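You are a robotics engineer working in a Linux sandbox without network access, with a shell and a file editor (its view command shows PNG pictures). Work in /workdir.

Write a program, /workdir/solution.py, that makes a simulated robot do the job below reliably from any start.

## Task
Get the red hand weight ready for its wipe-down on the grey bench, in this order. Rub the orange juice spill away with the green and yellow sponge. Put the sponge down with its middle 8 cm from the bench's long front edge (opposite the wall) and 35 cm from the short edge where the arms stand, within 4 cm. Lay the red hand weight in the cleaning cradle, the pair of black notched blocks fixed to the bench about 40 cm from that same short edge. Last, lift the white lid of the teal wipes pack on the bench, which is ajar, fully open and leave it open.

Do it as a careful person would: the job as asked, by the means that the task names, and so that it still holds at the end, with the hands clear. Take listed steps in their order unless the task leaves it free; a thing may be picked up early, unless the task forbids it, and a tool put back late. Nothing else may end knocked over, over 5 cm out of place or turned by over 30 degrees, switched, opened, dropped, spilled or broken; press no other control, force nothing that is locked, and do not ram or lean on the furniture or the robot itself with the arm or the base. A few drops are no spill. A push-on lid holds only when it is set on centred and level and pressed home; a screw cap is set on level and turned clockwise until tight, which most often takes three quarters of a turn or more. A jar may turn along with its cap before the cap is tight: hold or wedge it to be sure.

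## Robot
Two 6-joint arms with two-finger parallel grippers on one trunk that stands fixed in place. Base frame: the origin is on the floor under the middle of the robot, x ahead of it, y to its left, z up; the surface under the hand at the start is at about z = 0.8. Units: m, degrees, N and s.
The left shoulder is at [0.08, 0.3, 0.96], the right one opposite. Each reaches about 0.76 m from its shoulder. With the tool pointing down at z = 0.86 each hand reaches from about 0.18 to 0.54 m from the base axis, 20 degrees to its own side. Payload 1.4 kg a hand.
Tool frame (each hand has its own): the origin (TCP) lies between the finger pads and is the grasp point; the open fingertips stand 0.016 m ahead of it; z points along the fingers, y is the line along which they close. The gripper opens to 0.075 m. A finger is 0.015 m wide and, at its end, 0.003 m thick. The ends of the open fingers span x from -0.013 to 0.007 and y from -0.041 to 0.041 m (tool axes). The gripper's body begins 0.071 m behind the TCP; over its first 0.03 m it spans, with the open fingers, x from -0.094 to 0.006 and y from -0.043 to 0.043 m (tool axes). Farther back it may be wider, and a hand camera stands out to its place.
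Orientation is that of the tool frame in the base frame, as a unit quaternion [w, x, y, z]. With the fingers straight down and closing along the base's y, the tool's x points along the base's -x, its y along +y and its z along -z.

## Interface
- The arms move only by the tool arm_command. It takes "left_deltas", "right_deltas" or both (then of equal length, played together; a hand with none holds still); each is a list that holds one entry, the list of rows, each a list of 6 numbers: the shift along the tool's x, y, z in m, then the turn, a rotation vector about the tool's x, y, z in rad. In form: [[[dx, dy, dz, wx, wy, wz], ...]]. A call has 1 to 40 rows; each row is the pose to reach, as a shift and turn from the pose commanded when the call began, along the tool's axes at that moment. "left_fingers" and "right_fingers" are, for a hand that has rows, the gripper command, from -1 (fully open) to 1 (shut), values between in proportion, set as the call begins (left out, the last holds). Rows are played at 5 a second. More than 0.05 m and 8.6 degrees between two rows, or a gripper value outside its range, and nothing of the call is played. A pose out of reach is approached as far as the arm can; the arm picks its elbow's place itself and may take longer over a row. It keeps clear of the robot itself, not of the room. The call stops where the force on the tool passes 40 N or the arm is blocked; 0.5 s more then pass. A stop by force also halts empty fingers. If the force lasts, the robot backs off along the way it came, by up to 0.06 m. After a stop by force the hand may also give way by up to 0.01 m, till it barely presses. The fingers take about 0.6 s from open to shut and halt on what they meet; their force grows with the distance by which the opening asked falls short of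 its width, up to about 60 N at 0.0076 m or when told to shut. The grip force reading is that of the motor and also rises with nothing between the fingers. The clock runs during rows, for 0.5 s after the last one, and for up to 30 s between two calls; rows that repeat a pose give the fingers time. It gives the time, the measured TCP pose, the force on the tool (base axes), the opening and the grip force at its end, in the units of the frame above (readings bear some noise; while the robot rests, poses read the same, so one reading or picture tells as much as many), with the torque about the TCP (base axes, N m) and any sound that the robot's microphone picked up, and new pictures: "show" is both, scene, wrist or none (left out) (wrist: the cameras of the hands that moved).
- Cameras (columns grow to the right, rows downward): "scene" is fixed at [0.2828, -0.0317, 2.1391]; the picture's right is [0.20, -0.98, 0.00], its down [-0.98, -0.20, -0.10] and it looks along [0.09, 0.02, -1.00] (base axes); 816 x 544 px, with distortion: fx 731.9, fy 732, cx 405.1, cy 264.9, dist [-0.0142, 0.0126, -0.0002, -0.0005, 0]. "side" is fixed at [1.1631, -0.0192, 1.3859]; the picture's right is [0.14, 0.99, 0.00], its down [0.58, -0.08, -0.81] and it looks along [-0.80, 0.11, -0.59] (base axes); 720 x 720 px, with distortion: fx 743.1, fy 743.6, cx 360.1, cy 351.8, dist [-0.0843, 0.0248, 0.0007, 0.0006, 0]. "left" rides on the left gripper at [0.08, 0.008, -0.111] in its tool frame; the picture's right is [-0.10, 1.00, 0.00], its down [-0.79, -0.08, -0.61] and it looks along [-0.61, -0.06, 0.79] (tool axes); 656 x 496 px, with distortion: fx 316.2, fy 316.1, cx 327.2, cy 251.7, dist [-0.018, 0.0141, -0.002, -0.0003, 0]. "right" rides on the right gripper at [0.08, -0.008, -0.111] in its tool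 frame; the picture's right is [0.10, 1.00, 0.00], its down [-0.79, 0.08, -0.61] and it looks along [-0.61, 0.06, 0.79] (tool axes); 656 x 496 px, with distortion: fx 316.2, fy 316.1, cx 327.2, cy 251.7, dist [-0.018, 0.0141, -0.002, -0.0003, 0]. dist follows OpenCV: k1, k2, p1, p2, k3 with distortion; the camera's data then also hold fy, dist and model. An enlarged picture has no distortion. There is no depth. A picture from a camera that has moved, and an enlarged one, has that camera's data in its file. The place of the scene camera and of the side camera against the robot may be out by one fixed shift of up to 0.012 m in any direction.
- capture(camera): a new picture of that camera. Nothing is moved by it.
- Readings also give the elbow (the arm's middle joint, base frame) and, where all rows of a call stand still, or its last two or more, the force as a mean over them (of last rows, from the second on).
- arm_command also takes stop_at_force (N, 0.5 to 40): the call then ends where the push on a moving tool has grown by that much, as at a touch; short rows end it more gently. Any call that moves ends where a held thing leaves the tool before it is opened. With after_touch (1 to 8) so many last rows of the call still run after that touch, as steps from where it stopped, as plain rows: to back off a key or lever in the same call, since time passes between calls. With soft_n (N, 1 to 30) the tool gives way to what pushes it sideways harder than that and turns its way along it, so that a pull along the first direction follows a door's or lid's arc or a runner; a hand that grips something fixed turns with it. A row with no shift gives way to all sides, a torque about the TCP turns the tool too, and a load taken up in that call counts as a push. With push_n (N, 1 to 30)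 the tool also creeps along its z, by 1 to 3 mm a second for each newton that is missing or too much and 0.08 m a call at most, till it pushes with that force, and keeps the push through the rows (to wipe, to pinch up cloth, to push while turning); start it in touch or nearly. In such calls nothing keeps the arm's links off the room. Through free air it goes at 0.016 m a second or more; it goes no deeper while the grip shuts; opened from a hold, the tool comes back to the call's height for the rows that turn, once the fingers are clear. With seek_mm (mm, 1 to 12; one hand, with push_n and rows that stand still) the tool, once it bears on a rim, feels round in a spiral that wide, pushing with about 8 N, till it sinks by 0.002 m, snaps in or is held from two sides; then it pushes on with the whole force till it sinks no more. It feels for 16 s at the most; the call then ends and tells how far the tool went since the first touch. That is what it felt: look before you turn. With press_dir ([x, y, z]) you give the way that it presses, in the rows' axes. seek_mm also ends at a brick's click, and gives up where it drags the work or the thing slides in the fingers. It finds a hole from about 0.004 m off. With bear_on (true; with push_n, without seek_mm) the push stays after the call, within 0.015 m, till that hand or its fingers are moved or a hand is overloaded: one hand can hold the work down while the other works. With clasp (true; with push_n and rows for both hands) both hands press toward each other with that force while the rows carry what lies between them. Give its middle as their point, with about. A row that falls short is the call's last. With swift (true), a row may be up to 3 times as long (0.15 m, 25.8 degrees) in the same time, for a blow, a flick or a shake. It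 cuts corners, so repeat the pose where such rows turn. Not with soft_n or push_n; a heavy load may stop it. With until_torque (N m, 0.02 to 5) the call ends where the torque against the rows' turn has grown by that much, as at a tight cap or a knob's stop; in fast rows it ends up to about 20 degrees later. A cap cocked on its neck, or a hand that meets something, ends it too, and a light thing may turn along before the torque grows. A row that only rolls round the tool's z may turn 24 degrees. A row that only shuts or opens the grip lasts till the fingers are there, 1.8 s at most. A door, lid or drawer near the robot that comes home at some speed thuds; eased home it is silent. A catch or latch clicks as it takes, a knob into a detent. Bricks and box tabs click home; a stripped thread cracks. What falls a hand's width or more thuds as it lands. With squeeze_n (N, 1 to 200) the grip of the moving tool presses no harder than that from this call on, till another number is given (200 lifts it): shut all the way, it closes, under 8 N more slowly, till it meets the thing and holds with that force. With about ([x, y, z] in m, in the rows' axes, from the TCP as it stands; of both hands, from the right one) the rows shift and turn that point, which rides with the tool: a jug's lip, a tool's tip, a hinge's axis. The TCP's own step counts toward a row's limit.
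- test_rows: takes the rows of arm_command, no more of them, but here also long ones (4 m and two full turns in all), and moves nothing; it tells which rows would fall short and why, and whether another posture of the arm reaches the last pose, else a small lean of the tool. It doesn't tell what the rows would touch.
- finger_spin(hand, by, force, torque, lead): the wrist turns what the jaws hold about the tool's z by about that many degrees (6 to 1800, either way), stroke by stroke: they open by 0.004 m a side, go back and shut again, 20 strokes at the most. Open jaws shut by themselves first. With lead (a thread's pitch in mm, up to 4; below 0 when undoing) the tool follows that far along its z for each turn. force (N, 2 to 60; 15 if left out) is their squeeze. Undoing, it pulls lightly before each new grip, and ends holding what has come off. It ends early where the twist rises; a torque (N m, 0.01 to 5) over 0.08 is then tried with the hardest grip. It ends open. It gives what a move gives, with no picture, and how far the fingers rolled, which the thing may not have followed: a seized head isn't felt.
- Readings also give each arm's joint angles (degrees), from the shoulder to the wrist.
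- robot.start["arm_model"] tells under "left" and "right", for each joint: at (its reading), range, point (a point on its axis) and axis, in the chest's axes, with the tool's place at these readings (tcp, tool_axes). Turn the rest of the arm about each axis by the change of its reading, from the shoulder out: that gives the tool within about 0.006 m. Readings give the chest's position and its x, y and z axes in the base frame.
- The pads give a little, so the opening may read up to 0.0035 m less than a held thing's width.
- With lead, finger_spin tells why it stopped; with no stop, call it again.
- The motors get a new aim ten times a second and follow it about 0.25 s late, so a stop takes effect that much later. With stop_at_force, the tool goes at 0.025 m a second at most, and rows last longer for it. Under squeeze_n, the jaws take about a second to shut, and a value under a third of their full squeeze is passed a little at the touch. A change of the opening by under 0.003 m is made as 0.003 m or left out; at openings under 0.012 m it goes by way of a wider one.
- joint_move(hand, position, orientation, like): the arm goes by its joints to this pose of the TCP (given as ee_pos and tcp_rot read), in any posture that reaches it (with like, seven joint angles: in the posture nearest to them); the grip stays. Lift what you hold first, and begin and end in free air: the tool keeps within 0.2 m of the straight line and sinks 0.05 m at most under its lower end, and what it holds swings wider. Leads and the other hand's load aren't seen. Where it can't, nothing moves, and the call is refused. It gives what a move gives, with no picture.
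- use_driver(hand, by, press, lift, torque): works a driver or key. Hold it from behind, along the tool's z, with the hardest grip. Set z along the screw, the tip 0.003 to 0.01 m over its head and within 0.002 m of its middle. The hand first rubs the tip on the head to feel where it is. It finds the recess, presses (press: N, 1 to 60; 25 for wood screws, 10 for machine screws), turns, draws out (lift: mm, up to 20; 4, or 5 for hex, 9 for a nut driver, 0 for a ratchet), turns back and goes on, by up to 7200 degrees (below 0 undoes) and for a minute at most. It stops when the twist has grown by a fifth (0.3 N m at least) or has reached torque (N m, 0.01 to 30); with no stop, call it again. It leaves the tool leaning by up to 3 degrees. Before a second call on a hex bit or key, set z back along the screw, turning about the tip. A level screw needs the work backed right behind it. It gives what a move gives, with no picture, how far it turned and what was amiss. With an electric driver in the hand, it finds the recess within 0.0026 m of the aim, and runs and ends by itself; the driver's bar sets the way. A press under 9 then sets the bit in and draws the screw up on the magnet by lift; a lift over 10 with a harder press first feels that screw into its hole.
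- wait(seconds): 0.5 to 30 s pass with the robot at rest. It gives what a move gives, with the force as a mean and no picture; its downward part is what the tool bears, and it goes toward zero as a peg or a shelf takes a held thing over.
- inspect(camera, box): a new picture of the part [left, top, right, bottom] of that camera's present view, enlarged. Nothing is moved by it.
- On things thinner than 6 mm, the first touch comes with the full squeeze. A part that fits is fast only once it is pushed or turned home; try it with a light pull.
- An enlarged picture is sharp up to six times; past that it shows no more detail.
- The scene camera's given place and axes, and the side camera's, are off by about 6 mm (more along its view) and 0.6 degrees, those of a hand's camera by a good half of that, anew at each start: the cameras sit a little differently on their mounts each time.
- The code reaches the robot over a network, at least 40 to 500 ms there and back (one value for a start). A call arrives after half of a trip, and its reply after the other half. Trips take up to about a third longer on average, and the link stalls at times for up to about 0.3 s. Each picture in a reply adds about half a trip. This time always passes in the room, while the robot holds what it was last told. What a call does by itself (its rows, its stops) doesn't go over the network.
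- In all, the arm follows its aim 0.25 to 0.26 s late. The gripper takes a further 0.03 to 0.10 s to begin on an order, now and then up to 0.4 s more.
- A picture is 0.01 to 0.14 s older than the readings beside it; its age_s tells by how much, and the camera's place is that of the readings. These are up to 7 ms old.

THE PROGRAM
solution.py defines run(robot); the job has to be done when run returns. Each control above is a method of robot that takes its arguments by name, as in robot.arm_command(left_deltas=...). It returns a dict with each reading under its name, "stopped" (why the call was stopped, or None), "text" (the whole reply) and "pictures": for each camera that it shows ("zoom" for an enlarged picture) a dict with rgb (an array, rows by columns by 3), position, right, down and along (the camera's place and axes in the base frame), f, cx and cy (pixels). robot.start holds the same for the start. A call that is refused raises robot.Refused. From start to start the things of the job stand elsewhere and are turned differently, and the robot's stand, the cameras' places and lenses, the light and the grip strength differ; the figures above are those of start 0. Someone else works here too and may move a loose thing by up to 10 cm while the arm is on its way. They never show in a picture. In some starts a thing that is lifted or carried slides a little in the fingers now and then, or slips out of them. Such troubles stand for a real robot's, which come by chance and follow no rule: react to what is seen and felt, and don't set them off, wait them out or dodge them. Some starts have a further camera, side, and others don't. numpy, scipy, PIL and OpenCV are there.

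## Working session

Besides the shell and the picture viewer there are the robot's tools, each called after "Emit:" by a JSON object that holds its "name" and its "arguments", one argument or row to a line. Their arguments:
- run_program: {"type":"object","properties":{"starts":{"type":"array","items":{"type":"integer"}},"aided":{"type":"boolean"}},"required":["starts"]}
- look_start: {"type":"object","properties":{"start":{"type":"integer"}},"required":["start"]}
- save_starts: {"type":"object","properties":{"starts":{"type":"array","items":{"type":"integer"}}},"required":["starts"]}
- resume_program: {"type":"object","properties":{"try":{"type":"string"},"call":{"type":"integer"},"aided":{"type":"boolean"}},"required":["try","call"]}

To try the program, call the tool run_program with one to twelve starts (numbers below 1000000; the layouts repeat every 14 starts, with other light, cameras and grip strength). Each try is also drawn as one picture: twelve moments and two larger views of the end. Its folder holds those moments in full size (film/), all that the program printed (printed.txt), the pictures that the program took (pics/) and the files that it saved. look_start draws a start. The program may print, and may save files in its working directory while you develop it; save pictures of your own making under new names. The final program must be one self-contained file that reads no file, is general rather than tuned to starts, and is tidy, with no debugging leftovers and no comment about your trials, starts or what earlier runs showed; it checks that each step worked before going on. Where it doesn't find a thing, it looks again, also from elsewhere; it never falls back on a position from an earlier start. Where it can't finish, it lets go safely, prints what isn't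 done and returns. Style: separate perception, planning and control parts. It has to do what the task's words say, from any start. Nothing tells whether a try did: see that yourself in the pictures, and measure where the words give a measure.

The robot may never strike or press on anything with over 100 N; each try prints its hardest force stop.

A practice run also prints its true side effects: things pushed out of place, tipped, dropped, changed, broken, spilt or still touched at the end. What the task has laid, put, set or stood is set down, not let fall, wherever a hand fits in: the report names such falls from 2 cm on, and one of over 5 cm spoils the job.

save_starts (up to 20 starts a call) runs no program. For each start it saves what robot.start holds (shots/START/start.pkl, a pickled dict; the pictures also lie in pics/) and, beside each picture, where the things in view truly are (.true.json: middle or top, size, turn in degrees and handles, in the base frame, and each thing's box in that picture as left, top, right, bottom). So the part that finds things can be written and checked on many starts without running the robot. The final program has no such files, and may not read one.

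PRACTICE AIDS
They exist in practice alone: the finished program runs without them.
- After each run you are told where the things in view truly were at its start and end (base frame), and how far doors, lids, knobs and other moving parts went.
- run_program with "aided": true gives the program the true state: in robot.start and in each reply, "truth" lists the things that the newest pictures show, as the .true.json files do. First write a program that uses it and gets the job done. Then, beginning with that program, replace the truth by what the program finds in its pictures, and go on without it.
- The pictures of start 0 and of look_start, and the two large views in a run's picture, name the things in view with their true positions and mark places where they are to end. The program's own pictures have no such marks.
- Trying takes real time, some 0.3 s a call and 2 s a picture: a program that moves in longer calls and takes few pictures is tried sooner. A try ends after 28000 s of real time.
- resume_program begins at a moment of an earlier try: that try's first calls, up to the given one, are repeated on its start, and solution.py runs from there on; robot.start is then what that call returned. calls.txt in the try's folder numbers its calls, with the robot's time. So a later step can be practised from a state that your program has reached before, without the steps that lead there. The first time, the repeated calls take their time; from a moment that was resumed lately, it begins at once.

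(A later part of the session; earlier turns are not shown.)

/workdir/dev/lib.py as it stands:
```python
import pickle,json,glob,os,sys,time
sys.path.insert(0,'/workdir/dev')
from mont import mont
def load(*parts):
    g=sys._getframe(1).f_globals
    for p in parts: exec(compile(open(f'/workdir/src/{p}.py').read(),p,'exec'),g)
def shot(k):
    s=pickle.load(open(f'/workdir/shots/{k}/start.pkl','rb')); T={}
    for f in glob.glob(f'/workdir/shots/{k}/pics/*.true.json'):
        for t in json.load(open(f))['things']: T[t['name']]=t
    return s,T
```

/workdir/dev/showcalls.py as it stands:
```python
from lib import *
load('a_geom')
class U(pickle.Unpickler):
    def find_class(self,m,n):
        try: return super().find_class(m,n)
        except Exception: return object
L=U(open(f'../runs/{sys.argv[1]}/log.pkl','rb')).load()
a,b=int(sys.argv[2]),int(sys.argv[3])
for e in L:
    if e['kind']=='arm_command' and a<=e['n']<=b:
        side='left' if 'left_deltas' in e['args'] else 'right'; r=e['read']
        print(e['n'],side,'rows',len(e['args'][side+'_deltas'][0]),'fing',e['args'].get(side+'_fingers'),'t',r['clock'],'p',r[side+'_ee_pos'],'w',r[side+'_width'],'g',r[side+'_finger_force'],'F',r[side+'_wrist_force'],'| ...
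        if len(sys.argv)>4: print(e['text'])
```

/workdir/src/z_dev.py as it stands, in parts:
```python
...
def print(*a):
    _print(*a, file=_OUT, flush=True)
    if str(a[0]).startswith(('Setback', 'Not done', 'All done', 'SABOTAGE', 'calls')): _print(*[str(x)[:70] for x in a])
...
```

```bash
cd /workdir; cat src/d_plan.py
```

```text
# ---------------------------------------------------------------- planning

SPONGE_GOAL = np.array([0.35, -0.08, SPONGE.rest])
SEAT = pose([0, 0, CRADLE_SEAT + WEIGHT.rest])
OPEN, AROUND_HANDLE, OFF_HANDLE, ON_SPONGE, SHUT = 0.075, 0.06, 0.044, 0.038, 0.0
SPONGE_TOP = grid(np.linspace(-0.045, 0.045, 4), [-0.03, 0, 0.03], [0.004])
MOVE_TILTS, MOVE_LEANS = range(8, 36, 9), range(-36, 37, 12)
HOVER = 0.045
LEAST_EASE, GOOD_EASE, GAIN = 0.04, 0.48, 0.1


@dataclass
class Scene:
    """Where things are. things maps each loose shape that lies on the bench to its pose."""
    bench: np.ndarray
    cradle: np.ndarray
    things: dict
    spill: np.ndarray
    lid: float = LID_AJAR

    def on_bench(self, point, margin=0.0):
        x, y, _ = apply(inverse(self.bench), [point[0], point[1], BENCH_Z])
        return margin < x < 0.7 and -0.62 < y < -margin

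    def space(self):
        """Points over the bench's top, as high as the things on it."""
        return apply(self.bench, grid(np.linspace(-0.008, 0.7, 8), np.linspace(-0.62, 0.008, 8), [0, 0.06]))

    def in_work_area(self, point):
        """On the bench, and not among the other things toward the wall."""
        return self.on_bench(point) and apply(inverse(self.cradle), point)[0] > -0.15

    def sponge_goal(self):
        return apply(self.bench, SPONGE_GOAL)

    def sponge_is_placed(self):
        return lies_flat(self.things[SPONGE]) and np.linalg.norm(self.things[SPONGE][:3, 3] - self.sponge_goal()) < 0.024

    def weight_is_seated(self):
        off = inverse(self.cradle @ SEAT) @ self.things[WEIGHT]
        return abs(off[0, 3]) < 0.014 and abs(off[1, 3]) < 0.016 and abs(wrap(yaw_of(off), 180)) < 10

    def with_thing(self, shape, T):
        return replace(self, things={**self.things, shape: T})

    def without(self, shape):
        return replace(self, things={other: T for other, T in self.things.items() if other is not shape})


@dataclass
class Plan:
    """Tool poses and how easy they are: 1 is well within reach and clear of everything, 0 is just impossible."""
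    ease: float = -math.inf
    poses: tuple = ()
    opening: float = OPEN
    hold: np.ndarray = None
    entry: np.ndarray = None
    tilt: float = 0.0
    lean: float = 0.0
    then: "Plan" = None


def easiest(plans):
    return max(plans, key=lambda plan: plan.ease, default=Plan())


def less(ease, cost):
    """An ease lessened by a share of itself, so that a cost never makes a possible plan impossible."""
    return ease * (1 - cost) if ease > 0 else ease


def hand_points(width):
    """Points over the hand's surface, in the tool frame."""
    fingers = np.vstack([between((x0, width / 2 + y0, 0.016), (x1, width / 2 + y1, -0.06), 7)
                         for x0, x1 in ((0.007, 0.007), (-0.005, -0.08)) for y0, y1 in ((0, 0), (0.003, 0.033))])
    body = grid(np.linspace(-0.094, 0.006, 4), np.linspace(-1, 1, 4) * max(0.045, width / 2 + 0.033), [-0.065, -0.1])
    wrist = grid([-0.09, 0], [-0.045, 0.045], [-0.15, -0.2])
    camera = apply(pose([0.08, 0, -0.111], rot("y", -38)), grid([-0.013, 0.013], [-0.021, 0, 0.021], [-0.025, 0.003]))
    return np.vstack([fingers, fingers * [1, -1, 1], body, wrist, camera])


class Boxes:
    """Boxes round parts, each given as a frame and points in it."""

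    def __init__(self, parts):
        self.frames = np.array([inverse(T @ pose((part.min(axis=0) + part.max(axis=0)) / 2)) for T, part in parts])
        self.halves = np.array([np.ptp(part, axis=0) / 2 for _, part in parts])

    def clearance(self, points):
        """Each point's distance from the nearest box, below zero inside it."""
        beyond = abs(points @ self.frames[:, :3, :3].transpose(0, 2, 1) + self.frames[:, None, :3, 3]) - self.halves[:, None]
        return (np.linalg.norm(np.maximum(beyond, 0), axis=2) + np.minimum(beyond.max(axis=2), 0)).min(axis=0)


def room_of(scene, without=None):
    """What stands on the bench. The parts beyond the job count as cluttered, and the lid, which a touch shuts, as larger."""
    parts = [(scene.cradle, grid([-0.6, -0.21], [-0.6, 0.42], [0, 0.125])),
             (scene.cradle, grid([-0.6, -0.125], [-0.6, 0], [0, 0.02])),
             (scene.cradle, grid([-0.6, 0.14], [-0.6, -0.11], [0, 0.125]))]
    for turn, side in itertools.product((0, 180), (1, -1)):
        half = scene.cradle @ level_pose([0, 0, 0], turn)
        parts.append((half @ pose([0, *NOTCH[1]], rot("x", 28)), grid([0.061 * side, 0.105 * side], [0, 0.042], [-0.015, 0])))
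        parts.append((half, grid([0.061 * side, 0.105 * side], [0.045, 0.065], [0, 0.022])))
    parts += [(T, part) for shape, T in scene.things.items() if shape is not without for part in shape.parts]
    if without is not PACK:
        parts.append((lid_pose(scene.things[PACK], scene.lid), grid([-0.065, 0.065], [-0.01, 0.09], [0, 0.02])))
    return Boxes(parts)


def ease_of(arm, room, poses, points):
    """Points far behind the fingertips need more room, as the hand's angle is uncertain; the tips may graze the bench."""
    ease = 1.0
    for T in poses:
        ease = min(ease, arm.reach(T)[1] / 0.025)
        if ease < 0:
            return ease - 1
    behind = np.maximum(0.016 - points[:, 2], 0)
    for T in poses:
        placed = apply(T, points)
        gaps = np.minimum(room.clearance(placed), placed[:, 2] - BENCH_Z + np.maximum(0.006 - 0.1 * behind, 0))
        ease = min(ease, (gaps / (0.01 + 0.07 * behind)).min())
    return ease


def way_along(arm, postures):
    """How far the hand has gone at each of the postures, with its turning counted in."""
    poses = [arm.forward(q) for q in postures]
    steps = np.array([difference(A, B) for A, B in zip(poses, poses[1:])])
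    return np.r_[0, np.cumsum(np.maximum(np.linalg.norm(steps[:, :3], axis=1), np.linalg.norm(steps[:, 3:], axis=1) / 8))]


def joint_paths(start, end):
    """Postures from start to end: first with all joints together, then with the pan and the wrist early or late."""
    for pan, wrist in itertools.product(((0, 1), (0.2, 1), (0.4, 1), (0.6, 1), (0, 0.6)), ((0, 1), (0, 0.6), (0, 0.35), (0.4, 1))):
        spans = (pan, (0, 1), (0, 1), (0, 1), wrist, wrist)
        yield start + (end - start) * np.transpose([np.interp(np.linspace(0, 1, 36), span, (0, 1)) for span in spans])


def plan_route(arm, scene, start, end, hand, load):
    """Postures from start to end that pass over everything, each no higher than is needed there.

    A load may slip, so it is kept low, off the pack and away from the bench's edges."""
    room, points, margin = room_of(scene), np.vstack([hand, load]), 0.027 if len(load) else 0.035
    pack = Boxes([(scene.things[PACK], PACK.parts[0])])

    def lack(q):
        placed = apply(arm.place(q), points)
        return margin - min(room.clearance(placed).min(), placed[:, 2].min() - BENCH_Z)

    def hazard(q):
        T = arm.place(q)
        over_pack = 0.01 - pack.clearance(apply(T, load) * [1, 1, 0] + (BENCH_Z + 0.02) * UP).min()
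        x, y, z = apply(inverse(scene.bench), T[:3, 3])
        return max(over_pack, 0) + max(0.1 - min(x, -y), 0) + 0.3 * (z + max(lack(q), 0))

    def height(q, allowed):
        heights = arm.forward(q)[2, 3] + np.arange(0, 0.28, 0.007)
        return next((z for z in heights if lack(arm.raised(q, z)) <= allowed), heights[-1])

    paths = joint_paths(start, end)
    path = min(paths, key=lambda path: np.gradient(way_along(arm, path)) @ list(map(hazard, path))) if len(load) else next(paths)
    way = way_along(arm, path)
    allowed = np.maximum(lack(start) - 0.25 * way, lack(end) - 0.25 * (way[-1] - way)).clip(-0.003, margin - 0.008) + 0.003
    needed = np.array([0, *map(height, path[1:-1], allowed[1:-1]), 0])
    ramped = (needed - 0.8 * np.maximum(abs(way - way[:, None]) - 0.015, 0)).max(axis=1)
    return [start, *map(arm.raised, path, ramped), end]


def above(T, height):
    return shifted(T, height * UP)


def far_view(grasp):
    return above(shifted(grasp, 0.02 * grasp[:3, 0] - 0.075 * grasp[:3, 2]), 0.035)


def near_view(grasp):
    return backed(grasp, 0.06)


def taking(grasp):
    return grasp, near_view(grasp), far_view(grasp), above(grasp, HOVER)


def putting(place):
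    return place, backed(place, 0.06), above(place, HOVER)


def detour(arm, posture, T):
    """A small cost for the turning of joints that it takes to get to T."""
    return abs(arm.reach(T)[0] - posture).max() / 1500


def bearing(arm, point):
    return math.degrees(math.atan2(point[1] - arm.base[1], point[0] - arm.base[0]))


def facing(arm, T):
    """A plain posture with the hand over the place of T."""
    return arm.reach(tool_pose(T[:3, 3], bearing(arm, T[:3, 3]), 25))[0]


# The sponge is taken across its width, the hand tilted as far as the spill's distance calls for.

def sponge_grip(tilt, twist=0, lean=0):
    """The tool in the sponge's frame, with the fingertips equally far from both sides."""
    T = tool_pose([-0.02 * tilt / 45, 0, 0.007 + 0.0004 * abs(lean)], twist, tilt, lean)
    return shifted(T, [0, -0.012 * T[1, 2], 0])


def plan_wipe(arm, scene, hold):
    """Pairs of poses for three lanes: beside the juice, and with the sponge's edge carried past it."""
    room, grip = room_of(scene, SPONGE), inverse(hold)
    points = np.vstack([hand_points(ON_SPONGE), apply(hold, SPONGE_TOP)])
    plans = []
    for turn, (overlap, cost) in itertools.product(range(-60, 61, 12), {0.042: 0, 0.025: 0.15, 0.015: 0.3, 0.005: 0.45}.items()):
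        frame = level_pose([0, 0, BENCH_Z + SPONGE.rest], bearing(arm, scene.spill.mean(axis=0)) + turn)
        spill = apply(inverse(frame), scene.spill)[:, :2]
        low, high = spill.min(axis=0), spill.max(axis=0)
        lanes = (low[0] + high[0]) / 2 + np.array([0, 1, -1]) * max((high[0] - low[0]) / 2 - 0.045 + min(overlap, 0.02), 0.003)
        poses = [frame @ pose([x, y, 0]) @ grip for x in lanes for y in (high[1] + 0.042, low[1] + 0.024 - overlap)]
        ease = ease_of(arm, room, poses[2:] + [above(poses[0], HOVER)], points)
        plans.append(Plan(less(ease, cost + abs(turn) / 800), poses))
    return easiest(plans)


def plan_sponge_put(arm, scene, hold, point):
    room, points = room_of(scene, SPONGE), hand_points(OPEN)
    points = np.vstack([points, apply(hold, SPONGE_TOP)])
    plans = []
    for turn, short in itertools.product(range(-48, 49, 12), (0, 0.01)):
        T = level_pose(point, bearing(arm, point) + turn) @ pose([-short, 0, 0]) @ inverse(hold)
        plans.append(Plan(less(ease_of(arm, room, [T, above(T, HOVER)], points), abs(turn) / 500 + 20 * short), [T]))
    return easiest(plans)


def sponge_tilts(arm, scene):
    """For each tilt of the hand, how easy the rest of the sponge's work is with it."""
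    eases = {}
    for tilt in range(10, 51, 5):
        hold = inverse(sponge_grip(tilt))
        eases[tilt] = plan_sponge_put(arm, scene, hold, scene.sponge_goal()).ease
        if len(scene.spill):
            eases[tilt] = min(eases[tilt], plan_wipe(arm, scene, hold).ease)
    return eases


def plan_sponge_grasp(arm, scene, posture, tilts):
    room, points, plans = room_of(scene, SPONGE), hand_points(OPEN), []
    for (tilt, later), flip in itertools.product(tilts.items(), (0, 180)):
        for twist, lean in itertools.product((0, -7, 7), (0, -5, 5, -10, 10)) if later > 0 else ():
            sponge, plain = scene.things[SPONGE] @ level_pose([0, 0, 0], flip), sponge_grip(tilt)
            T = sponge @ sponge_grip(tilt, twist, lean)
            entry = shifted(T, 0.032 / plain[2, 2] * (sponge @ plain)[:3, 2])
            ease = min(later, ease_of(arm, room, taking(T), points))
            cost = abs(twist) / 35 + abs(lean) / 60 + tilt / 500 + detour(arm, posture, T)
            plans.append(Plan(less(ease, cost), [T], hold=inverse(plain), entry=entry))
    return easiest(plans)


def plan_sponge_turn(arm, scene, posture, tilts):
    """A push with shut fingers on one end of the sponge's near side that swings it round to where it can be taken."""
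    sponge, room, plans = scene.things[SPONGE], room_of(scene, SPONGE), []
    outward = bearing(arm, sponge[:3, 3])
    frame = level_pose(sponge[:3, 3], outward + wrap(yaw_of(sponge) + 90 - outward, 180))
    for end, angle in itertools.product((1, -1), (35, 50, 65)):
        pivot = frame @ pose([0, -0.024 * end, 0])
        after = pivot @ level_pose([0, 0, 0], -0.8 * end * angle) @ inverse(pivot) @ sponge
        if not scene.on_bench(after[:3, 3], 0.025) or room.clearance(apply(after, SPONGE_TOP)).min() < 0:
            continue
        grasp = plan_sponge_grasp(arm, scene.with_thing(SPONGE, after), posture, tilts)
        for tilt in (15, 25, 35, 45, 55):
            touch = np.array([-0.034 - 0.016 * math.sin(math.radians(tilt)), 0.057 * end, 0.008])
            poses = [pivot @ tool_pose(touch - [0.012, 0, 0], 0, tilt)]
            poses += [pivot @ tool_pose(rot("z", -end * a) @ touch, -end * a / 2, tilt) for a in np.linspace(0, angle, 8)]
            ease = ease_of(arm, room, poses[::4] + list(taking(poses[0])), hand_points(SHUT))
            plans.append(Plan(less(min(ease, grasp.ease), angle / 400), poses, then=grasp))
    return easiest(plans)


def plan_sponge_topple(arm, scene):
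    """A push with shut fingers that lays a sponge on its edge flat again, green side up where there is room."""
    sponge, room, plans = scene.things[SPONGE], room_of(scene, SPONGE), []
    for side, tilt, turn in itertools.product((1, -1), range(5, 56, 10), (0, 30, -30)):
        way, top = -side * sponge[:3, 2], sponge[:3, 3] + 0.021 * UP
        after = level_pose([*(top + 0.05 * way)[:2], BENCH_Z + SPONGE.rest], yaw_of(sponge))
        if scene.on_bench(after[:3, 3], 0.02) and room.clearance(apply(after, SPONGE_TOP)).min() > -0.005:
            poses = [backed(tool_pose(top + gone * way, bearing(arm, top) + turn, tilt), 0.016) for gone in (-0.05, 0.025)]
            ease = ease_of(arm, room, [*taking(poses[0]), poses[1]], hand_points(SHUT))
            plans.append(Plan(less(ease, 0.4 * (1 - side) + tilt / 200 + abs(turn) / 200), poses))
    return easiest(plans)


def plan_sponge(arm, scene, posture):
    """A grasp of the sponge, or else a push (a plan without a hold) that prepares for one."""
    if not lies_flat(scene.things[SPONGE]):
        return plan_sponge_topple(arm, scene)
    tilts = sponge_tilts(arm, scene)
    grasp = plan_sponge_grasp(arm, scene, posture, tilts)
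    turn = Plan() if grasp.ease > GOOD_EASE else plan_sponge_turn(arm, scene, posture, tilts)
    return turn if turn.ease > max(LEAST_EASE, 1.5 * grasp.ease) else grasp


def sponge_sweep(arm, scene, plan):
    """Points that the hand and the sponge pass through in all the work that begins with this plan."""
    grasp, held = plan.then or plan, []
    if grasp.hold is not None:
        held += [grasp.poses[0], *plan_sponge_put(arm, scene, grasp.hold, scene.sponge_goal()).poses]
        held += plan_wipe(arm, scene, grasp.hold).poses if len(scene.spill) else []
    return np.vstack([apply(T, hand_points(OPEN)) for T in [*taking(grasp.poses[0]), *plan.poses, *held]]
                     + [apply(T @ grasp.hold, SPONGE_TOP) for T in held])


# The weight is taken by its handle: the hand's tilt along it stays, its lean round it is free.

def weight_grip(T, flip, tilt, lean):
    return backed(T @ tool_pose([0, 0, 0], flip, tilt, lean), 0.002)


def weight_puts(arm, scene, target, tilt, leans):
    room, points = room_of(scene, WEIGHT), hand_points(OFF_HANDLE)
    places = [(lean, weight_grip(target, flip, tilt, lean)) for flip in (0, 180) for lean in leans]
    return [Plan(ease_of(arm, room, putting(T), points), [T], tilt=tilt, lean=lean) for lean, T in places]


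def cradle_puts(arm, scene):
    """For each tilt of the hand, the ways to lay the weight in the cradle."""
    return {tilt: weight_puts(arm, scene, scene.cradle @ SEAT, tilt, range(-55, 56, 5)) for tilt in range(10, 36, 5)}


def flattest(puts, lean):
    """The easiest of these ways for a weight taken with that lean, preferring one that lays it on a flat of its heads."""
    return easiest(replace(put, ease=less(put.ease, abs(wrap(put.lean - lean, 60)) / 150)) for put in puts)


def weight_grasps(arm, scene, tilts, leans):
    """With much lean the fingers open less, or the lower one would meet the bench."""
    room, T = room_of(scene, WEIGHT), scene.things[WEIGHT]
    for lean in leans:
        opening = AROUND_HANDLE if abs(lean) < 28 else OFF_HANDLE
        points, cost = hand_points(opening), abs(lean) / 300 + 12 * (AROUND_HANDLE - opening)
        for flip, tilt in itertools.product((0, 180), tilts):
            grasp = weight_grip(T, flip, tilt, lean)
            ease = ease_of(arm, room, taking(grasp), points)
            if ease > 0:
                yield Plan(less(ease, cost + abs(tilt - 28) / 300), [grasp], opening, inverse(grasp) @ T,
                           backed(grasp, 0.035), tilt, lean)


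def plan_weight_grasp(arm, scene, posture, puts=None):
    """A grasp with which this arm can go on to the cradle; the poses are the grasp and the place."""
    puts = puts or cradle_puts(arm, scene)
    plans = []
    for grasp in weight_grasps(arm, scene, [tilt for tilt in puts if easiest(puts[tilt]).ease > 0], range(-54, 55, 6)):
        put = flattest(puts[grasp.tilt], grasp.lean)
        ease = less(min(grasp.ease, put.ease), detour(arm, posture, grasp.poses[0]))
        plans.append(replace(grasp, ease=ease, poses=grasp.poses + put.poses))
    return easiest(plans)


def plan_weight_move(arm, scene, posture, target, grasps=None):
    """A grasp with which this arm can lay the weight at the target; the poses are the grasp and the place."""
    puts, plans = {tilt: weight_puts(arm, scene, target, tilt, MOVE_LEANS) for tilt in MOVE_TILTS}, []
    for grasp in grasps or weight_grasps(arm, scene, MOVE_TILTS, MOVE_LEANS):
        put = flattest(puts[grasp.tilt], grasp.lean)
        cost = detour(arm, posture, grasp.poses[0]) + detour(arm, arm.reach(grasp.poses[0])[0], put.poses[0])
        plans.append(replace(grasp, ease=less(min(grasp.ease, put.ease), cost), poses=grasp.poses + put.poses))
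    return easiest(plans)


def free_spots(scene, toward, keep_off):
    """Poses for the weight on bare bench, clear of the points keep_off; first those near to an arm and pointing at it.

    Places that would have the weight carried over the pack are left out."""
    room, body = room_of(scene, WEIGHT), grid(np.linspace(-0.083, 0.083, 6), [-0.03, 0.03], [-0.015])
    pack, ends = Boxes([(scene.things[PACK], PACK.parts[0])]), (scene.things[WEIGHT][:3, 3], apply(scene.cradle, SEAT[:3, 3]))
    middles = apply(scene.bench, grid(np.arange(0.05, 0.38, 0.02), np.arange(-0.51, -0.04, 0.02), [WEIGHT.rest]))
    middles = [middle for middle in middles if all(pack.clearance(between(middle, end, 20)).min() > -0.01 for end in ends)]
    keep_off = np.vstack([keep_off, apply(scene.cradle, grid([-0.04, 0, 0.04], [-0.06, 0, 0.06], [WEIGHT.rest]))])
    spots = itertools.product(middles, (0, 18, -18, 36, -36, 60, -60, 90))
    for middle, turn in sorted(spots, key=lambda spot: np.linalg.norm(spot[0] - toward.base) + abs(spot[1]) / 1500):
        T = level_pose(middle, bearing(toward, middle) + turn)
        points = apply(T, body)
        if (room.clearance(points).min() > 0.02 and all(scene.on_bench(point, 0.008) for point in points)
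                and Boxes([(T, part) for part in WEIGHT.parts]).clearance(keep_off).min() > 0.012):
            yield T


def plan_staging(giver, taker, scene, keep_off):
    """A move that lays the weight clear of the points keep_off, if it can be where the taker can bring it to the cradle.

    The plan's pose is the weight's new one; then is the taker's plan."""
    grasps = list(weight_grasps(giver, scene, MOVE_TILTS, MOVE_LEANS))
    puts, plans = cradle_puts(taker, scene), [Plan(then=Plan())]
    for target in itertools.islice(free_spots(scene, taker, keep_off), 120 if grasps else 0):
        move = plan_weight_move(giver, scene, facing(giver, scene.things[WEIGHT]), target, grasps)
        if move.ease > LEAST_EASE:
            onward = plan_weight_grasp(taker, scene.with_thing(WEIGHT, target), facing(taker, target), puts)
            plans.append(Plan(move.ease, [target], then=onward))
            if min(move.ease, onward.ease) > GOOD_EASE + GAIN:
                break
    return max(plans, key=staging_merit)


def staging_merit(plan):
    return min(plan.ease, GOOD_EASE + GAIN) + np.clip(plan.then.ease, 0, GOOD_EASE + GAIN) / 2


# The lid is swung over by the tips of the shut fingers, slipped in under it.

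def plan_lid(arm, scene):
    """Poses: a view of the pack, the way in under the lid, and the arc to its stop."""
    pack, plans = scene.things[PACK], []
    room = room_of(scene, PACK)
    for turn, tilt, last_tilt in itertools.product((0, -15, 15, -30, 30), (58, 50, 42), (35, 48)):
        heading = yaw_of(pack) - 90 + turn
        angles = np.linspace(18, LID_OPEN, 19)
        tips = [apply(lid_pose(pack, angle), [0, np.interp(angle, [60, 110], [0.058, 0.048]), 0]) for angle in angles]
        arc = [backed(tool_pose(tip, heading, swing), 0.016) for tip, swing in zip(tips, np.linspace(tilt, last_tilt, len(tips)))]
        entry = shifted(arc[0], 0.035 * pack[:3, 1])
        poses = [above(shifted(arc[0], 0.075 * pack[:3, 1]), 0.03), entry] + arc
        ease = ease_of(arm, room, poses[:2] + arc[::6] + [above(arc[-1], HOVER)], hand_points(SHUT))
        plans.append(Plan(less(ease, abs(turn) / 75 + (58 - tilt) / 80 + (last_tilt - 35) / 80), poses))
    return easiest(plans)
```

```bash
cd /workdir; cat src/e_arm.py
```

```text
# ---------------------------------------------------------------- control: arms and cameras

NO_FORCE = (0.0, 0.0, 0.0)


class Setback(Exception):
    """An action went wrong in a way that a fresh look and another attempt may mend."""


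class Link:
    """The robot and its latest readings."""

    def __init__(self, robot):
        self.robot = robot
        self.readings = dict(robot.start)

    def call(self, control, **arguments):
        reply = getattr(self.robot, control)(**arguments)
        self.readings.update(reply)
        return reply

    def view(self, camera):
        return View(self.call("capture", camera=camera)["pictures"][camera])

    def close_view(self, camera, point, radius):
        """An enlarged view round a point from a fixed camera."""
        picture = self.robot.start["pictures"][camera]
        local = np.array([picture[axis] for axis in ("right", "down", "along")]) @ (point - picture["position"])
        middle = local[:2] / local[2] * picture["f"] + [picture["cx"], picture["cy"]]
        size = np.array(picture["rgb"].shape[1::-1])
        half = np.minimum(radius * picture["f"] / local[2] * size / size.min(), size / 2 - 1)
        middle = np.clip(middle, half, size - 1 - half)
        box = [int(value) for value in (*(middle - half), *(middle + half))]
        return View(self.call("inspect", camera=camera, box=box)["pictures"]["zoom"])


@dataclass
class Leg:
    """Postures to pass through at a pace (m a row), while the tool exerts a force (N, base axes)."""
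    postures: list
    pace: float
    force: tuple = NO_FORCE


class Arm:
    """One arm. Its joints are springs with friction, so each is aimed beyond its goal by what load and friction take."""

    FRICTION = np.array([0.18, 0.65, 0.5, 0.35, 0.3, 0.3])  # degrees
    DRAG = 0.5  # of the push on the bench
    MOST_ROWS = 40

    def __init__(self, link, side):
        self.link, self.side = link, side
        self.model = Kinematics(link.robot.start, side)
        self.aim, self.force, self.bias = self.read_pose, NO_FORCE, np.zeros(6)
        self.mount, self.mount_contrast = find_mount(View(link.robot.start["pictures"][side]), self.pose, self.width)
        self.tilt_doubt = 0.05
        self.held, self.hold, self.taken_at = None, None, None

    def reading(self, name):
        return self.link.readings[f"{self.side}_{name}"]

    @property
    def read_pose(self):
        return pose(self.reading("ee_pos"), Rotation.from_quat(np.roll(self.reading("tcp_rot"), -1)).as_matrix())

    @property
    def pose(self):
        return nudged(self.read_pose, self.model.error)

    @property
    def posture(self):
        return self.model.solve(self.read_pose)[0]

    @property
    def slack(self):
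        """How far the joints rest from their aim, beyond what the force and the known bias account for."""
        return self.model.solve(self.aim)[0] - self.posture - self.model.sag(self.posture, self.force) - self.bias

    @property
    def width(self):
        return self.reading("width")

    @property
    def grips(self):
        return self.width > 0.018 and self.reading("finger_force") > 1.5

    def check_grip(self):
        if not self.grips:
            raise Setback(f"the {self.held.name} has left the fingers")

    def check_landed(self, place):
        self.check_grip()
        if self.pose[2, 3] > place[2, 3] + 0.025:
            raise Setback(f"the {self.held.name} came to rest too high")

    def load_points(self):
        """What the hand holds, in the tool frame."""
        return np.vstack(self.held.at(self.hold)) if self.held else NO_POINTS

    def send(self, targets, opening=None):
        """Plays tool poses as they are, and gives the reason if the robot stopped short."""
        for first in range(0, len(targets), self.MOST_ROWS):
            chunk = targets[first:first + self.MOST_ROWS]
            steps = [inverse(self.aim) @ T for T in chunk]
            rows = [np.r_[step[:3, 3], Rotation.from_matrix(step[:3, :3]).as_rotvec()].tolist() for step in steps]
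            arguments = {f"{self.side}_deltas": [rows]}
            if opening is not None:
                arguments[f"{self.side}_fingers"] = 1 - 2 * opening / OPEN
            stopped = self.link.call("arm_command", **arguments)["stopped"]
            if stopped:
                self.aim, self.force = self.read_pose, NO_FORCE
                return stopped
            self.aim = chunk[-1]
        return None

    def drive(self, *legs):
        """Plays the legs in one call, faster than their pace if that is what it takes."""
        model, posture, lead = self.model, self.posture, self.slack
        aims, paces = [model.solve(self.aim)[0]], []
        for leg in legs:
            for goal in leg.postures:
                lead, posture = np.clip(lead + 3 * (goal - posture), -self.FRICTION, self.FRICTION), goal
                aim = np.clip(goal + model.sag(goal, leg.force) + lead + self.bias, model.low + [1, 1, 12, 1, 1, 1], model.high - 1)
                steps = list(between(aims[-1], aim, 2 + int(abs(aim - aims[-1]).max()))[1:])
                aims += steps
                paces += [leg.pace] * len(steps)
        poses = [model.forward(q) for q in aims]
        steps = np.array([difference(A, B) for A, B in zip(poses, poses[1:])])
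        shifts, turns = np.linalg.norm(steps[:, :3], axis=1), np.linalg.norm(steps[:, 3:], axis=1)
        fewest = np.maximum(shifts / 0.045, turns / 0.135) + 1e-9
        rows = np.maximum(shifts, turns / 5) / paces
        for _ in range(10):
            rows = np.maximum(fewest, rows * min(1, (self.MOST_ROWS - 0.5) / (rows.sum() + 1e-9)))
        way = np.r_[0, np.cumsum(rows)]
        marks = np.linspace(0, way[-1], 1 + math.ceil(way[-1]))[1:]
        self.force = legs[-1].force
        stopped = self.send([model.forward(q) for q in np.column_stack([np.interp(marks, way, joint) for joint in np.transpose(aims)])])
        if stopped:
            raise Setback(stopped)

    def follow(self, poses, pace=0.012):
        """Takes the tool along straight lines through the poses."""
        self.drive(Leg(self.model.line([self.pose, *poses]), pace))

    def slide(self, poses, press):
        """Presses down (N) at the first pose, and goes on through the others against the bench's drag."""
        legs = [Leg(self.model.line([self.pose, poses[0]]), 0.011, -press * UP)]
        for A, B in zip(poses, poses[1:]):
            way = B[:3, 3] - A[:3, 3]
            legs.append(Leg(self.model.line([A, B]), 0.011, press * (self.DRAG * way / np.linalg.norm(way) - UP)))
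        self.drive(*legs)

    def settle(self, T, pace=0.012, within=0.003):
        """Goes to a pose in free air, and mends what is left of the way."""
        for _ in range(3):
            step = difference(self.pose, T)
            if np.linalg.norm(step[:3]) < within and np.linalg.norm(step[3:]) < 0.025:
                break
            self.follow([T], pace)
            self.bias = self.bias + self.slack - np.clip(self.slack, -self.FRICTION, self.FRICTION)

    def route(self, scene, start, T):
        return plan_route(self.model, scene, start, self.model.reach(T)[0], hand_points(self.width), self.load_points())

    def travel(self, T, scene):
        """Goes to the pose over whatever is in the way."""
        self.drive(Leg(self.route(scene, self.posture, T), 0.028))

    def go_high(self, T):
        """Goes to a pose well over everything on the bench, and takes up an aim that a stop has left unknown."""
        start, end = self.posture, self.model.solve(T)[0]
        if abs(end - start).max() > 8:
            self.drive(Leg([self.model.raised(q, BENCH_Z + 0.19) for q in between(start, end, 30)] + [end], 0.03))
        self.bias = np.zeros(6)
        if np.any(abs(self.slack) > self.FRICTION + 1.2):
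            self.aim = self.read_pose

    def carry(self, place, scene, press=None):
        """Lifts the held thing and takes it to above a place; with press (N), down onto it as well.

        The weight pulls the arm so far off its aim that it counts as blocked when it stands still, so all is one call."""
        model, load = self.model, self.held.newtons * UP
        over = above(place, HOVER)
        rise = model.line([self.pose, above(self.pose, max(0.0, BENCH_Z + self.held.rest + HOVER - (self.pose @ self.hold)[2, 3]))])
        legs = [Leg([self.posture], 0.03, load), Leg(rise, 0.012, load), Leg(self.route(scene, rise[-1], over), 0.018, load)]
        self.drive(*legs, *([] if press is None else self.landing(over, place, press)))

    def landing(self, start, place, press):
        """The legs that lower the held thing onto a place, until that has taken its weight and press (N) more."""
        return [Leg(self.model.line([start, above(place, -0.001 * self.held.newtons)]), 0.008, self.held.newtons * UP),
                Leg([self.model.reach(place)[0]], 0.008 + 0.002 * self.held.newtons, -press * UP)]

    def release(self):
        """Takes all push off the tool, opens, and draws the hand clear the way its fingers allow."""
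        self.drive(Leg([self.posture], 0.02))
        shape, self.held = self.held, None
        self.set_fingers(OFF_HANDLE if shape is WEIGHT else OPEN)
        clear = backed(self.pose, 0.055 if shape is WEIGHT else 0.005)
        self.follow([clear, above(clear, 0.035)], pace=0.009)

    def set_fingers(self, opening):
        """Closing on something soft can end the call early, so it is given twice if need be."""
        if self.send([self.aim] * 4, opening):
            self.send([self.aim] * 4, opening)

    def view(self):
        """The hand camera's view, with its place mended by where it shows the open fingers."""
        view = self.link.view(self.side)
        view.frame = self.pose @ inverse(self.read_pose) @ view.frame
        if self.width > 0.055:
            mount, contrast = find_mount(view, self.pose, self.width)
            if contrast > self.mount_contrast:
                self.mount, self.mount_contrast = mount, contrast
        view.frame = self.pose @ self.mount
        return view

    def misplacement(self, shape, T):
        return register(self.view(), self.pose, self.width, shape, T, self.tilt_doubt)

    def sees_unmoved(self, shape, T):
        step = self.misplacement(shape, T)
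        return step is not None and np.linalg.norm(step[:3]) < 0.009

    def sight(self, shape, T):
        """Learns from the hand camera where the tool truly is against a thing at T; gives the size of the correction.

        If the thing can't be made out, the hand looks again from higher up and from either side."""
        start, step = self.pose, self.misplacement(shape, T)
        for aside in (0.0, 0.02, -0.02):
            if step is None:
                self.follow([above(shifted(start, aside * start[:3, 1]), 0.03)])
                step = self.misplacement(shape, T)
        if step is None:
            raise Setback(f"the {shape.name} is not where it was seen")
        self.model.error = difference(self.read_pose, nudged(self.pose, step))
        self.tilt_doubt = 0.018
        return np.linalg.norm(step[:3])
```

View /workdir/runs/032_start81/film.png

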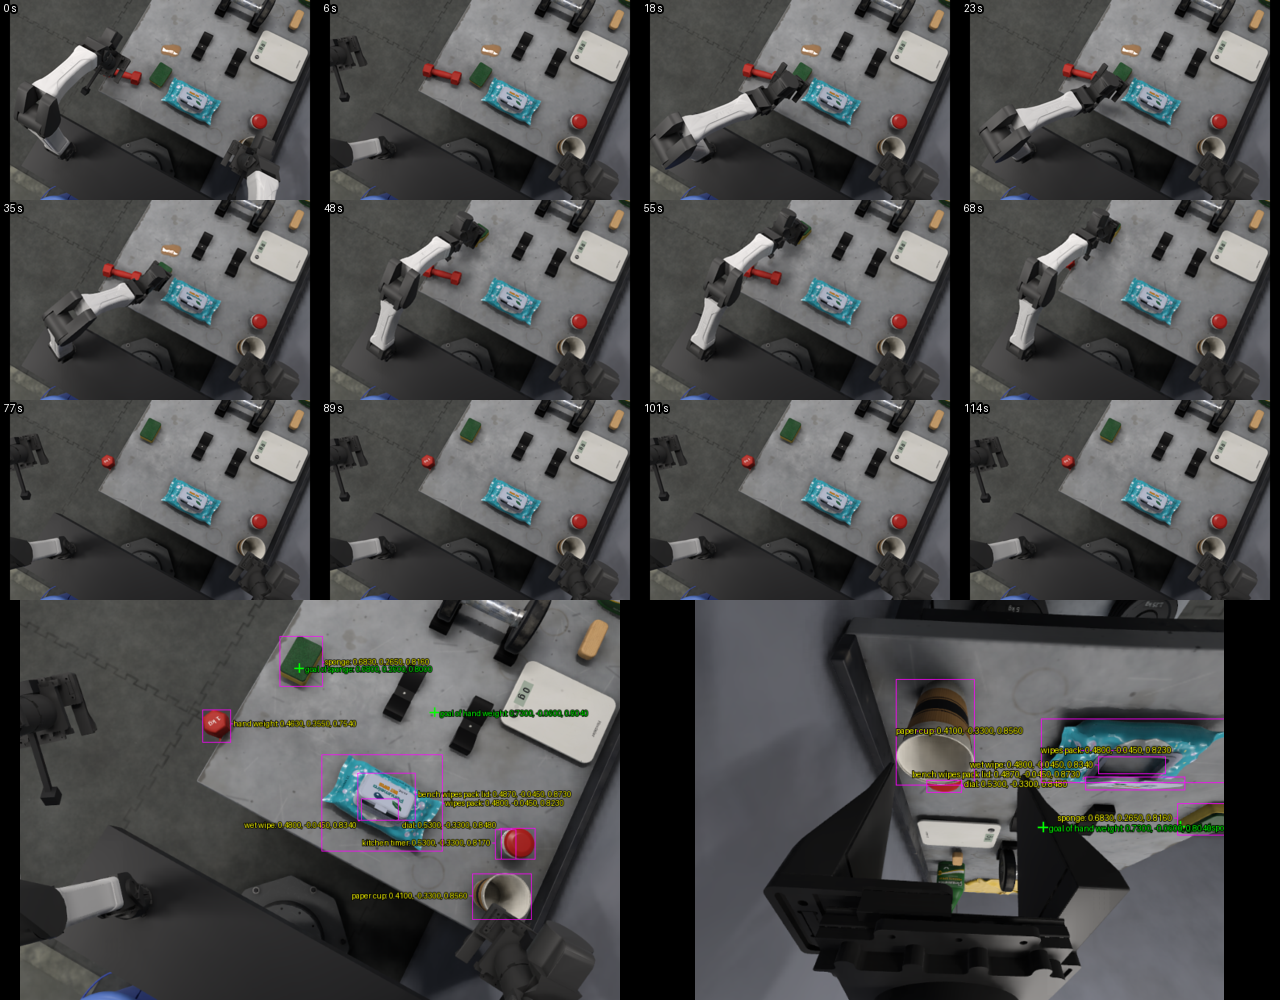

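```bash
cd /workdir/runs/032_start81; python3 -c "
from PIL import Image
ims=[Image.open('film/'+n) for n in ['04_35s.png','05_48s.png','06_55s.png','07_68s.png']]
print(ims[0].size)
W,H=ims[0].size
out=Image.new('RGB',(1400,1000))
for i,im in enumerate(ims):
    c=im.crop((int(W*0.2),0,int(W*0.68),int(H*0.52))).resize((700,500),Image.LANCZOS)
    out.paste(c,((i%2)*700,(i//2)*500))
out.save('/tmp/a.png')
"; cd /workdir/dev; python3 showcalls.py 032_start81 16 27
```

```text
(640, 400)
16 left rows 4 fing -0.01333333333333342 t 34.5 p [0.5027, 0.135, 0.8185] w 0.0391 g 5.4 F [-3.2, 1.3, 1.9] | None
17 left rows 26 fing None t 42.0 p [0.6525, 0.2384, 0.8152] w 0.0391 g 6.1 F [1.0, 0.2, 5.7] | None
18 left rows 28 fing None t 48.2 p [0.6544, 0.2362, 0.8148] w 0.0391 g 6.0 F [-2.3, -3.1, 3.6] | None
19 left rows 30 fing None t 54.9 p [0.6727, 0.2325, 0.8151] w 0.0391 g 6.2 F [-7.6, -2.9, 3.9] | None
20 left rows 32 fing None t 62.0 p [0.6413, 0.2454, 0.8162] w 0.0391 g 5.3 F [0.6, -1.9, 4.0] | None
21 left rows 9 fing None t 65.3 p [0.6584, 0.2668, 0.8588] w 0.039 g 4.8 F [-9.0, 0.0, 0.2] | None
23 left rows 8 fing None t 67.7 p [0.66, 0.2651, 0.8192] w 0.039 g 4.9 F [-1.0, 0.5, 5.2] | None
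24 left rows 1 fing None t 68.5 p [0.662, 0.2643, 0.8194] w 0.039 g 4.7 F [-7.6, -0.3, 2.5] | None
25 left rows 4 fing -1.0 t 70.2 p [0.662, 0.2651, 0.8193] w 0.075 g 0.0 F [-5.6, 0.2, 1.9] | None
26 left rows 7 fing None t 72.2 p [0.661, 0.266, 0.853] w 0.075 g 0.0 F [-0.5, -0.7, -4.4] | None
27 left rows 21 fing None t 77.1 p [0.3067, 0.5029, 1.0011] w 0.075 g 0.1 F [3.2, 2.3, 2.8] | None
```

View /tmp/a.png

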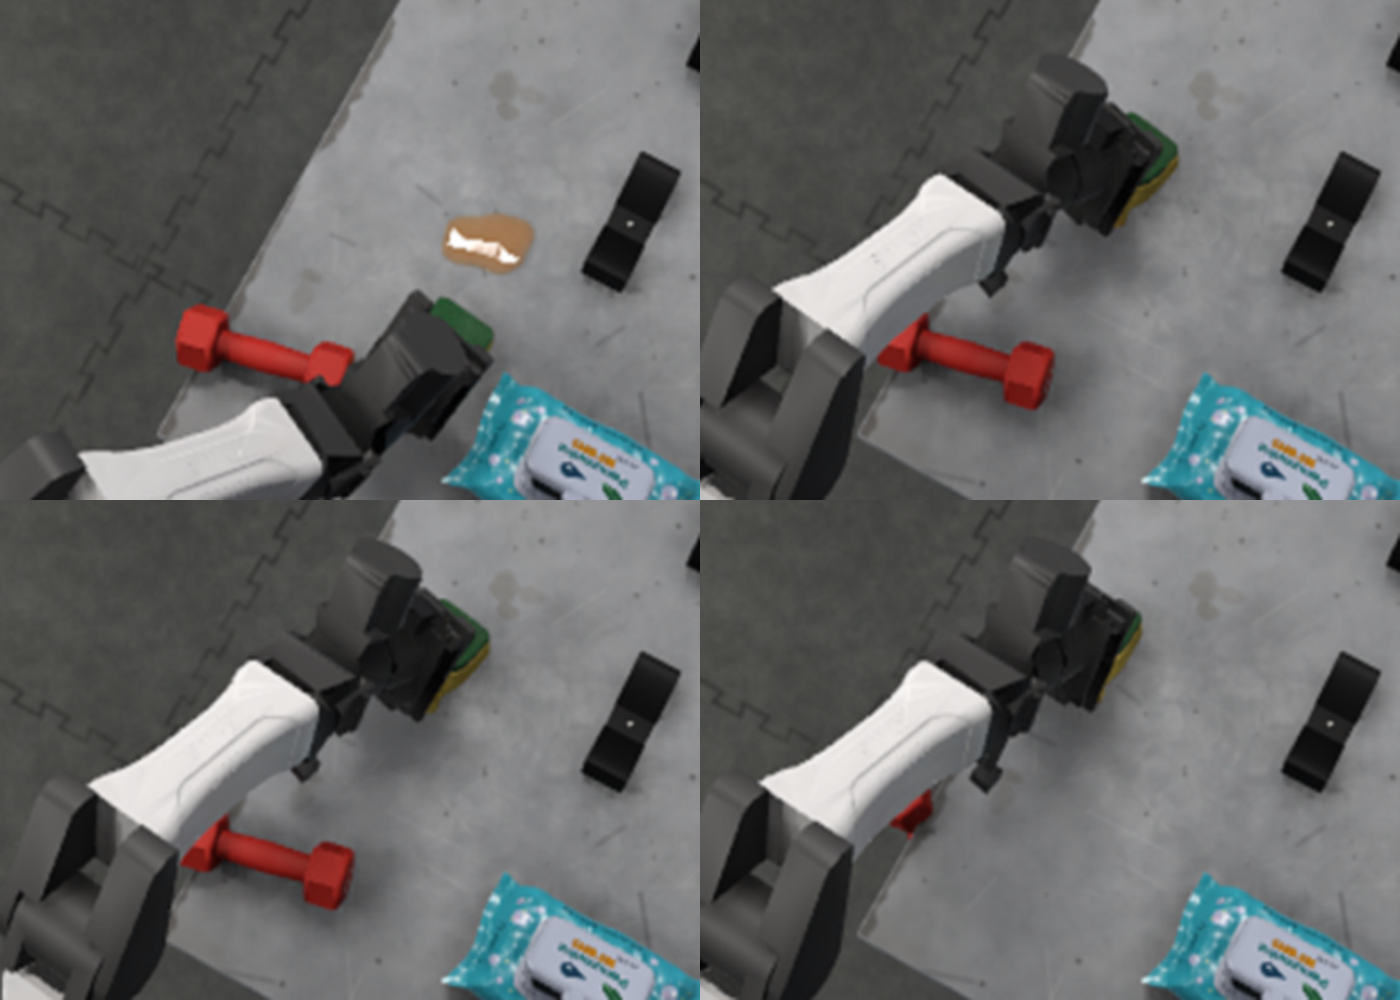

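View /workdir/runs/032_start81/pics/039_side.png

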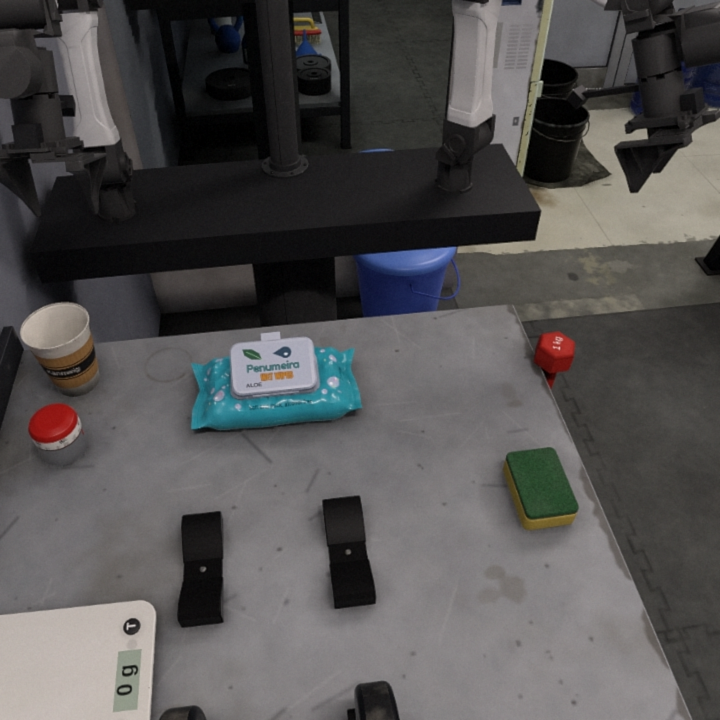

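```bash
cd /workdir; cat src/z_dev.py; cat dev/showcalls.py; cat dev/build.sh
```

```text
# ---- development logging
import pickle, time, traceback
LOG = []
_OUT = open('trace.txt', 'w')
_print = print
def print(*a):
    _print(*a, file=_OUT, flush=True)
    if str(a[0]).startswith(('Setback', 'Not done', 'All done', 'SABOTAGE', 'calls')): _print(*[str(x)[:70] for x in a])
STATE = {'n': 0, 'truth': {}}
def _fmt(v):
    if isinstance(v, np.ndarray):
        if v.shape == (4, 4): return f"T({(v[:3,3]).round(3).tolist()} yaw {yaw_of(v):.0f})"
        return str(v.round(4).tolist()) if v.size < 8 else f"arr{v.shape}"
    if isinstance(v, Plan): return f"Plan({v.ease:.2f} t{v.tilt} l{v.lean}{' turn' if v.then else ''})"
    if isinstance(v, Shape): return v.name
    if isinstance(v, Arm): return v.side
    if isinstance(v, float): return f"{v:.3f}"
    return str(v) if isinstance(v, (int, str, bool, type(None))) else '.'
def _trace(cls, name, show):
    f = getattr(cls, name)
    def g(self, *a, **k):
        if show == 'pre': print(f"[{STATE['n']}|{self.link.readings['clock']:.0f}s] {name}", *map(_fmt, a))
        r = f(self, *a, **k)
        if show != 'pre': print(f"   [{STATE['n']}] {name}", show(self, a, r))
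        return r
    setattr(cls, name, g)
def _arm(x): return f"p {x.pose[:3,3].round(3)} F {x.reading('wrist_force')} w {x.width} g {x.reading('finger_force')}"
def _err(x): return f"err {(x.model.error[:3]*1000).round(1)} {np.degrees(x.model.error[3:]).round(1)}"
def _off(x, T): d = difference(T, x.pose); return f"off {(d[:3]*1000).round(1)} {np.degrees(d[3:]).round(1)}"
for _n in ('bring_weight', 'use_sponge', 'wipe', 'cradle_weight', 'open_lid'): _trace(Job, _n, 'pre')
def _survey(s, a, r):
    return ' '.join(f"{k.name} {_fmt(v)}" for k, v in s.scene.things.items()) + f" cradle {_fmt(s.scene.cradle)} goal {s.scene.sponge_goal()[:2].round(3)}"
_trace(Job, 'survey', _survey)
_trace(Job, 'look_for_spill', lambda s, a, r: (np.ptp(s.scene.spill, axis=0)[:2].round(3), s.scene.spill.mean(axis=0)[:2].round(3)) if len(s.scene.spill) else 'clean')
_trace(Job, 'approach', lambda s, a, r: f"{_fmt(r)} q {a[0].model.reach(r.poses[0])[0].round()} tilt {math.degrees(math.acos(-r.poses[0][2,2])):.0f}")
_trace(Job, 'grasp', lambda s, a, r: f"{_arm(a[0])} {_off(a[0], a[2].poses[0])}")
_trace(Arm, 'check_landed', lambda s, a, r: f"{_arm(s)} {_off(s, a[0])} q {s.posture.round()}")
_trace(Arm, 'sight', lambda s, a, r: f"{_err(s)} mount {(s.mount[:3,3]*1000).round(1)} bias {s.bias.round(1)}")
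_trace(Arm, 'misplacement', lambda s, a, r: f"{None if r is None else ((r[:3]*1000).round(1), np.degrees(r[3:]).round(1))} tips {(apply(inverse(a[1]) @ s.pose, [[0, s.width/2, .016], [0, -s.width/2, .016]])*1000).round(1).tolist()}")
def _loud(f):
    def g(*a, **k):
        r = f(*a, **k); print(f"   [{STATE['n']}] {f.__name__}", r); return r
    return g
measure_lid, measure_overhang = _loud(measure_lid), _loud(measure_overhang)
_trace(Arm, 'slide', lambda s, a, r: f"{_arm(s)} {_off(s, a[0][-1])}")
_register = register
def register(view, tool, width, shape, T, doubt):
    r = _register(view, tool, width, shape, T, doubt)
    if r is None: print('   register failed')
    LOG.append(dict(kind='reg', n=STATE['n'], tool=tool, width=width, shape=shape.name, T=T, frame=view.frame, step=r, doubt=doubt))
    return r
_call = Link.call
def call(self, control, **k):
    r = _call(self, control, **k); STATE['n'] += 1
    if r.get('stopped'): print('   STOP', STATE['n'], r['stopped'][:150])
    for key in r:
        if 'reach' in key or 'sound' in key: print('   NOTE', STATE['n'], key, str(r[key])[:200])
    LOG.append(dict(kind=control, n=STATE['n'], args=k, pictures=r.get('pictures'), truth=r.get('truth'), text=r.get('text'), read={a: b for a, b in self.readings.items() if a not in ('pictures', 'truth', 'text', 'arm_model')}))
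    return r
Link.call = call
_send = Arm.send
def send(self, targets, opening=None):
    r = _send(self, targets, opening)
    LOG.append(dict(kind='send', n=STATE['n'], side=self.side, aim=self.aim, read=self.read_pose, held=self.held and self.held.name, F=self.reading('wrist_force'), M=self.reading('wrist_torque'), error=self.model.error, last=[self.model.solve(T)[0] for T in targets], load=self.force, bias=self.bias))
    return r
Arm.send = send
_run = run
def run(robot):
    t0 = time.time()
    if 'left' not in robot.start.get('pictures', {}):
        pics = {}
        for cam in ('scene', 'side', 'left', 'right'):
            try: pics.update(robot.capture(camera=cam)['pictures'])
            except robot.Refused: pass
        robot.start['pictures'] = pics
    try: _run(robot)
    except Exception: traceback.print_exc()
    print('calls', STATE['n'], 'real', round(time.time() - t0))
    pickle.dump(LOG, open('log.pkl', 'wb'))
from lib import *
load('a_geom')
class U(pickle.Unpickler):
    def find_class(self,m,n):
        try: return super().find_class(m,n)
        except Exception: return object
L=U(open(f'../runs/{sys.argv[1]}/log.pkl','rb')).load()
a,b=int(sys.argv[2]),int(sys.argv[3])
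for e in L:
    if e['kind']=='arm_command' and a<=e['n']<=b:
        side='left' if 'left_deltas' in e['args'] else 'right'; r=e['read']
        print(e['n'],side,'rows',len(e['args'][side+'_deltas'][0]),'fing',e['args'].get(side+'_fingers'),'t',r['clock'],'p',r[side+'_ee_pos'],'w',r[side+'_width'],'g',r[side+'_finger_force'],'F',r[side+'_wrist_force'],'|',r.get('stopped'))
        if len(sys.argv)>4: print(e['text'])
cd /workdir; cat src/a_geom.py src/b_see.py src/c_find.py src/d_plan.py src/e_arm.py src/f_job.py $([ "$1" = final ] || echo src/z_dev.py) > solution.py; python3 -c "import ast;ast.parse(open('solution.py').read())"; wc -l solution.py
```

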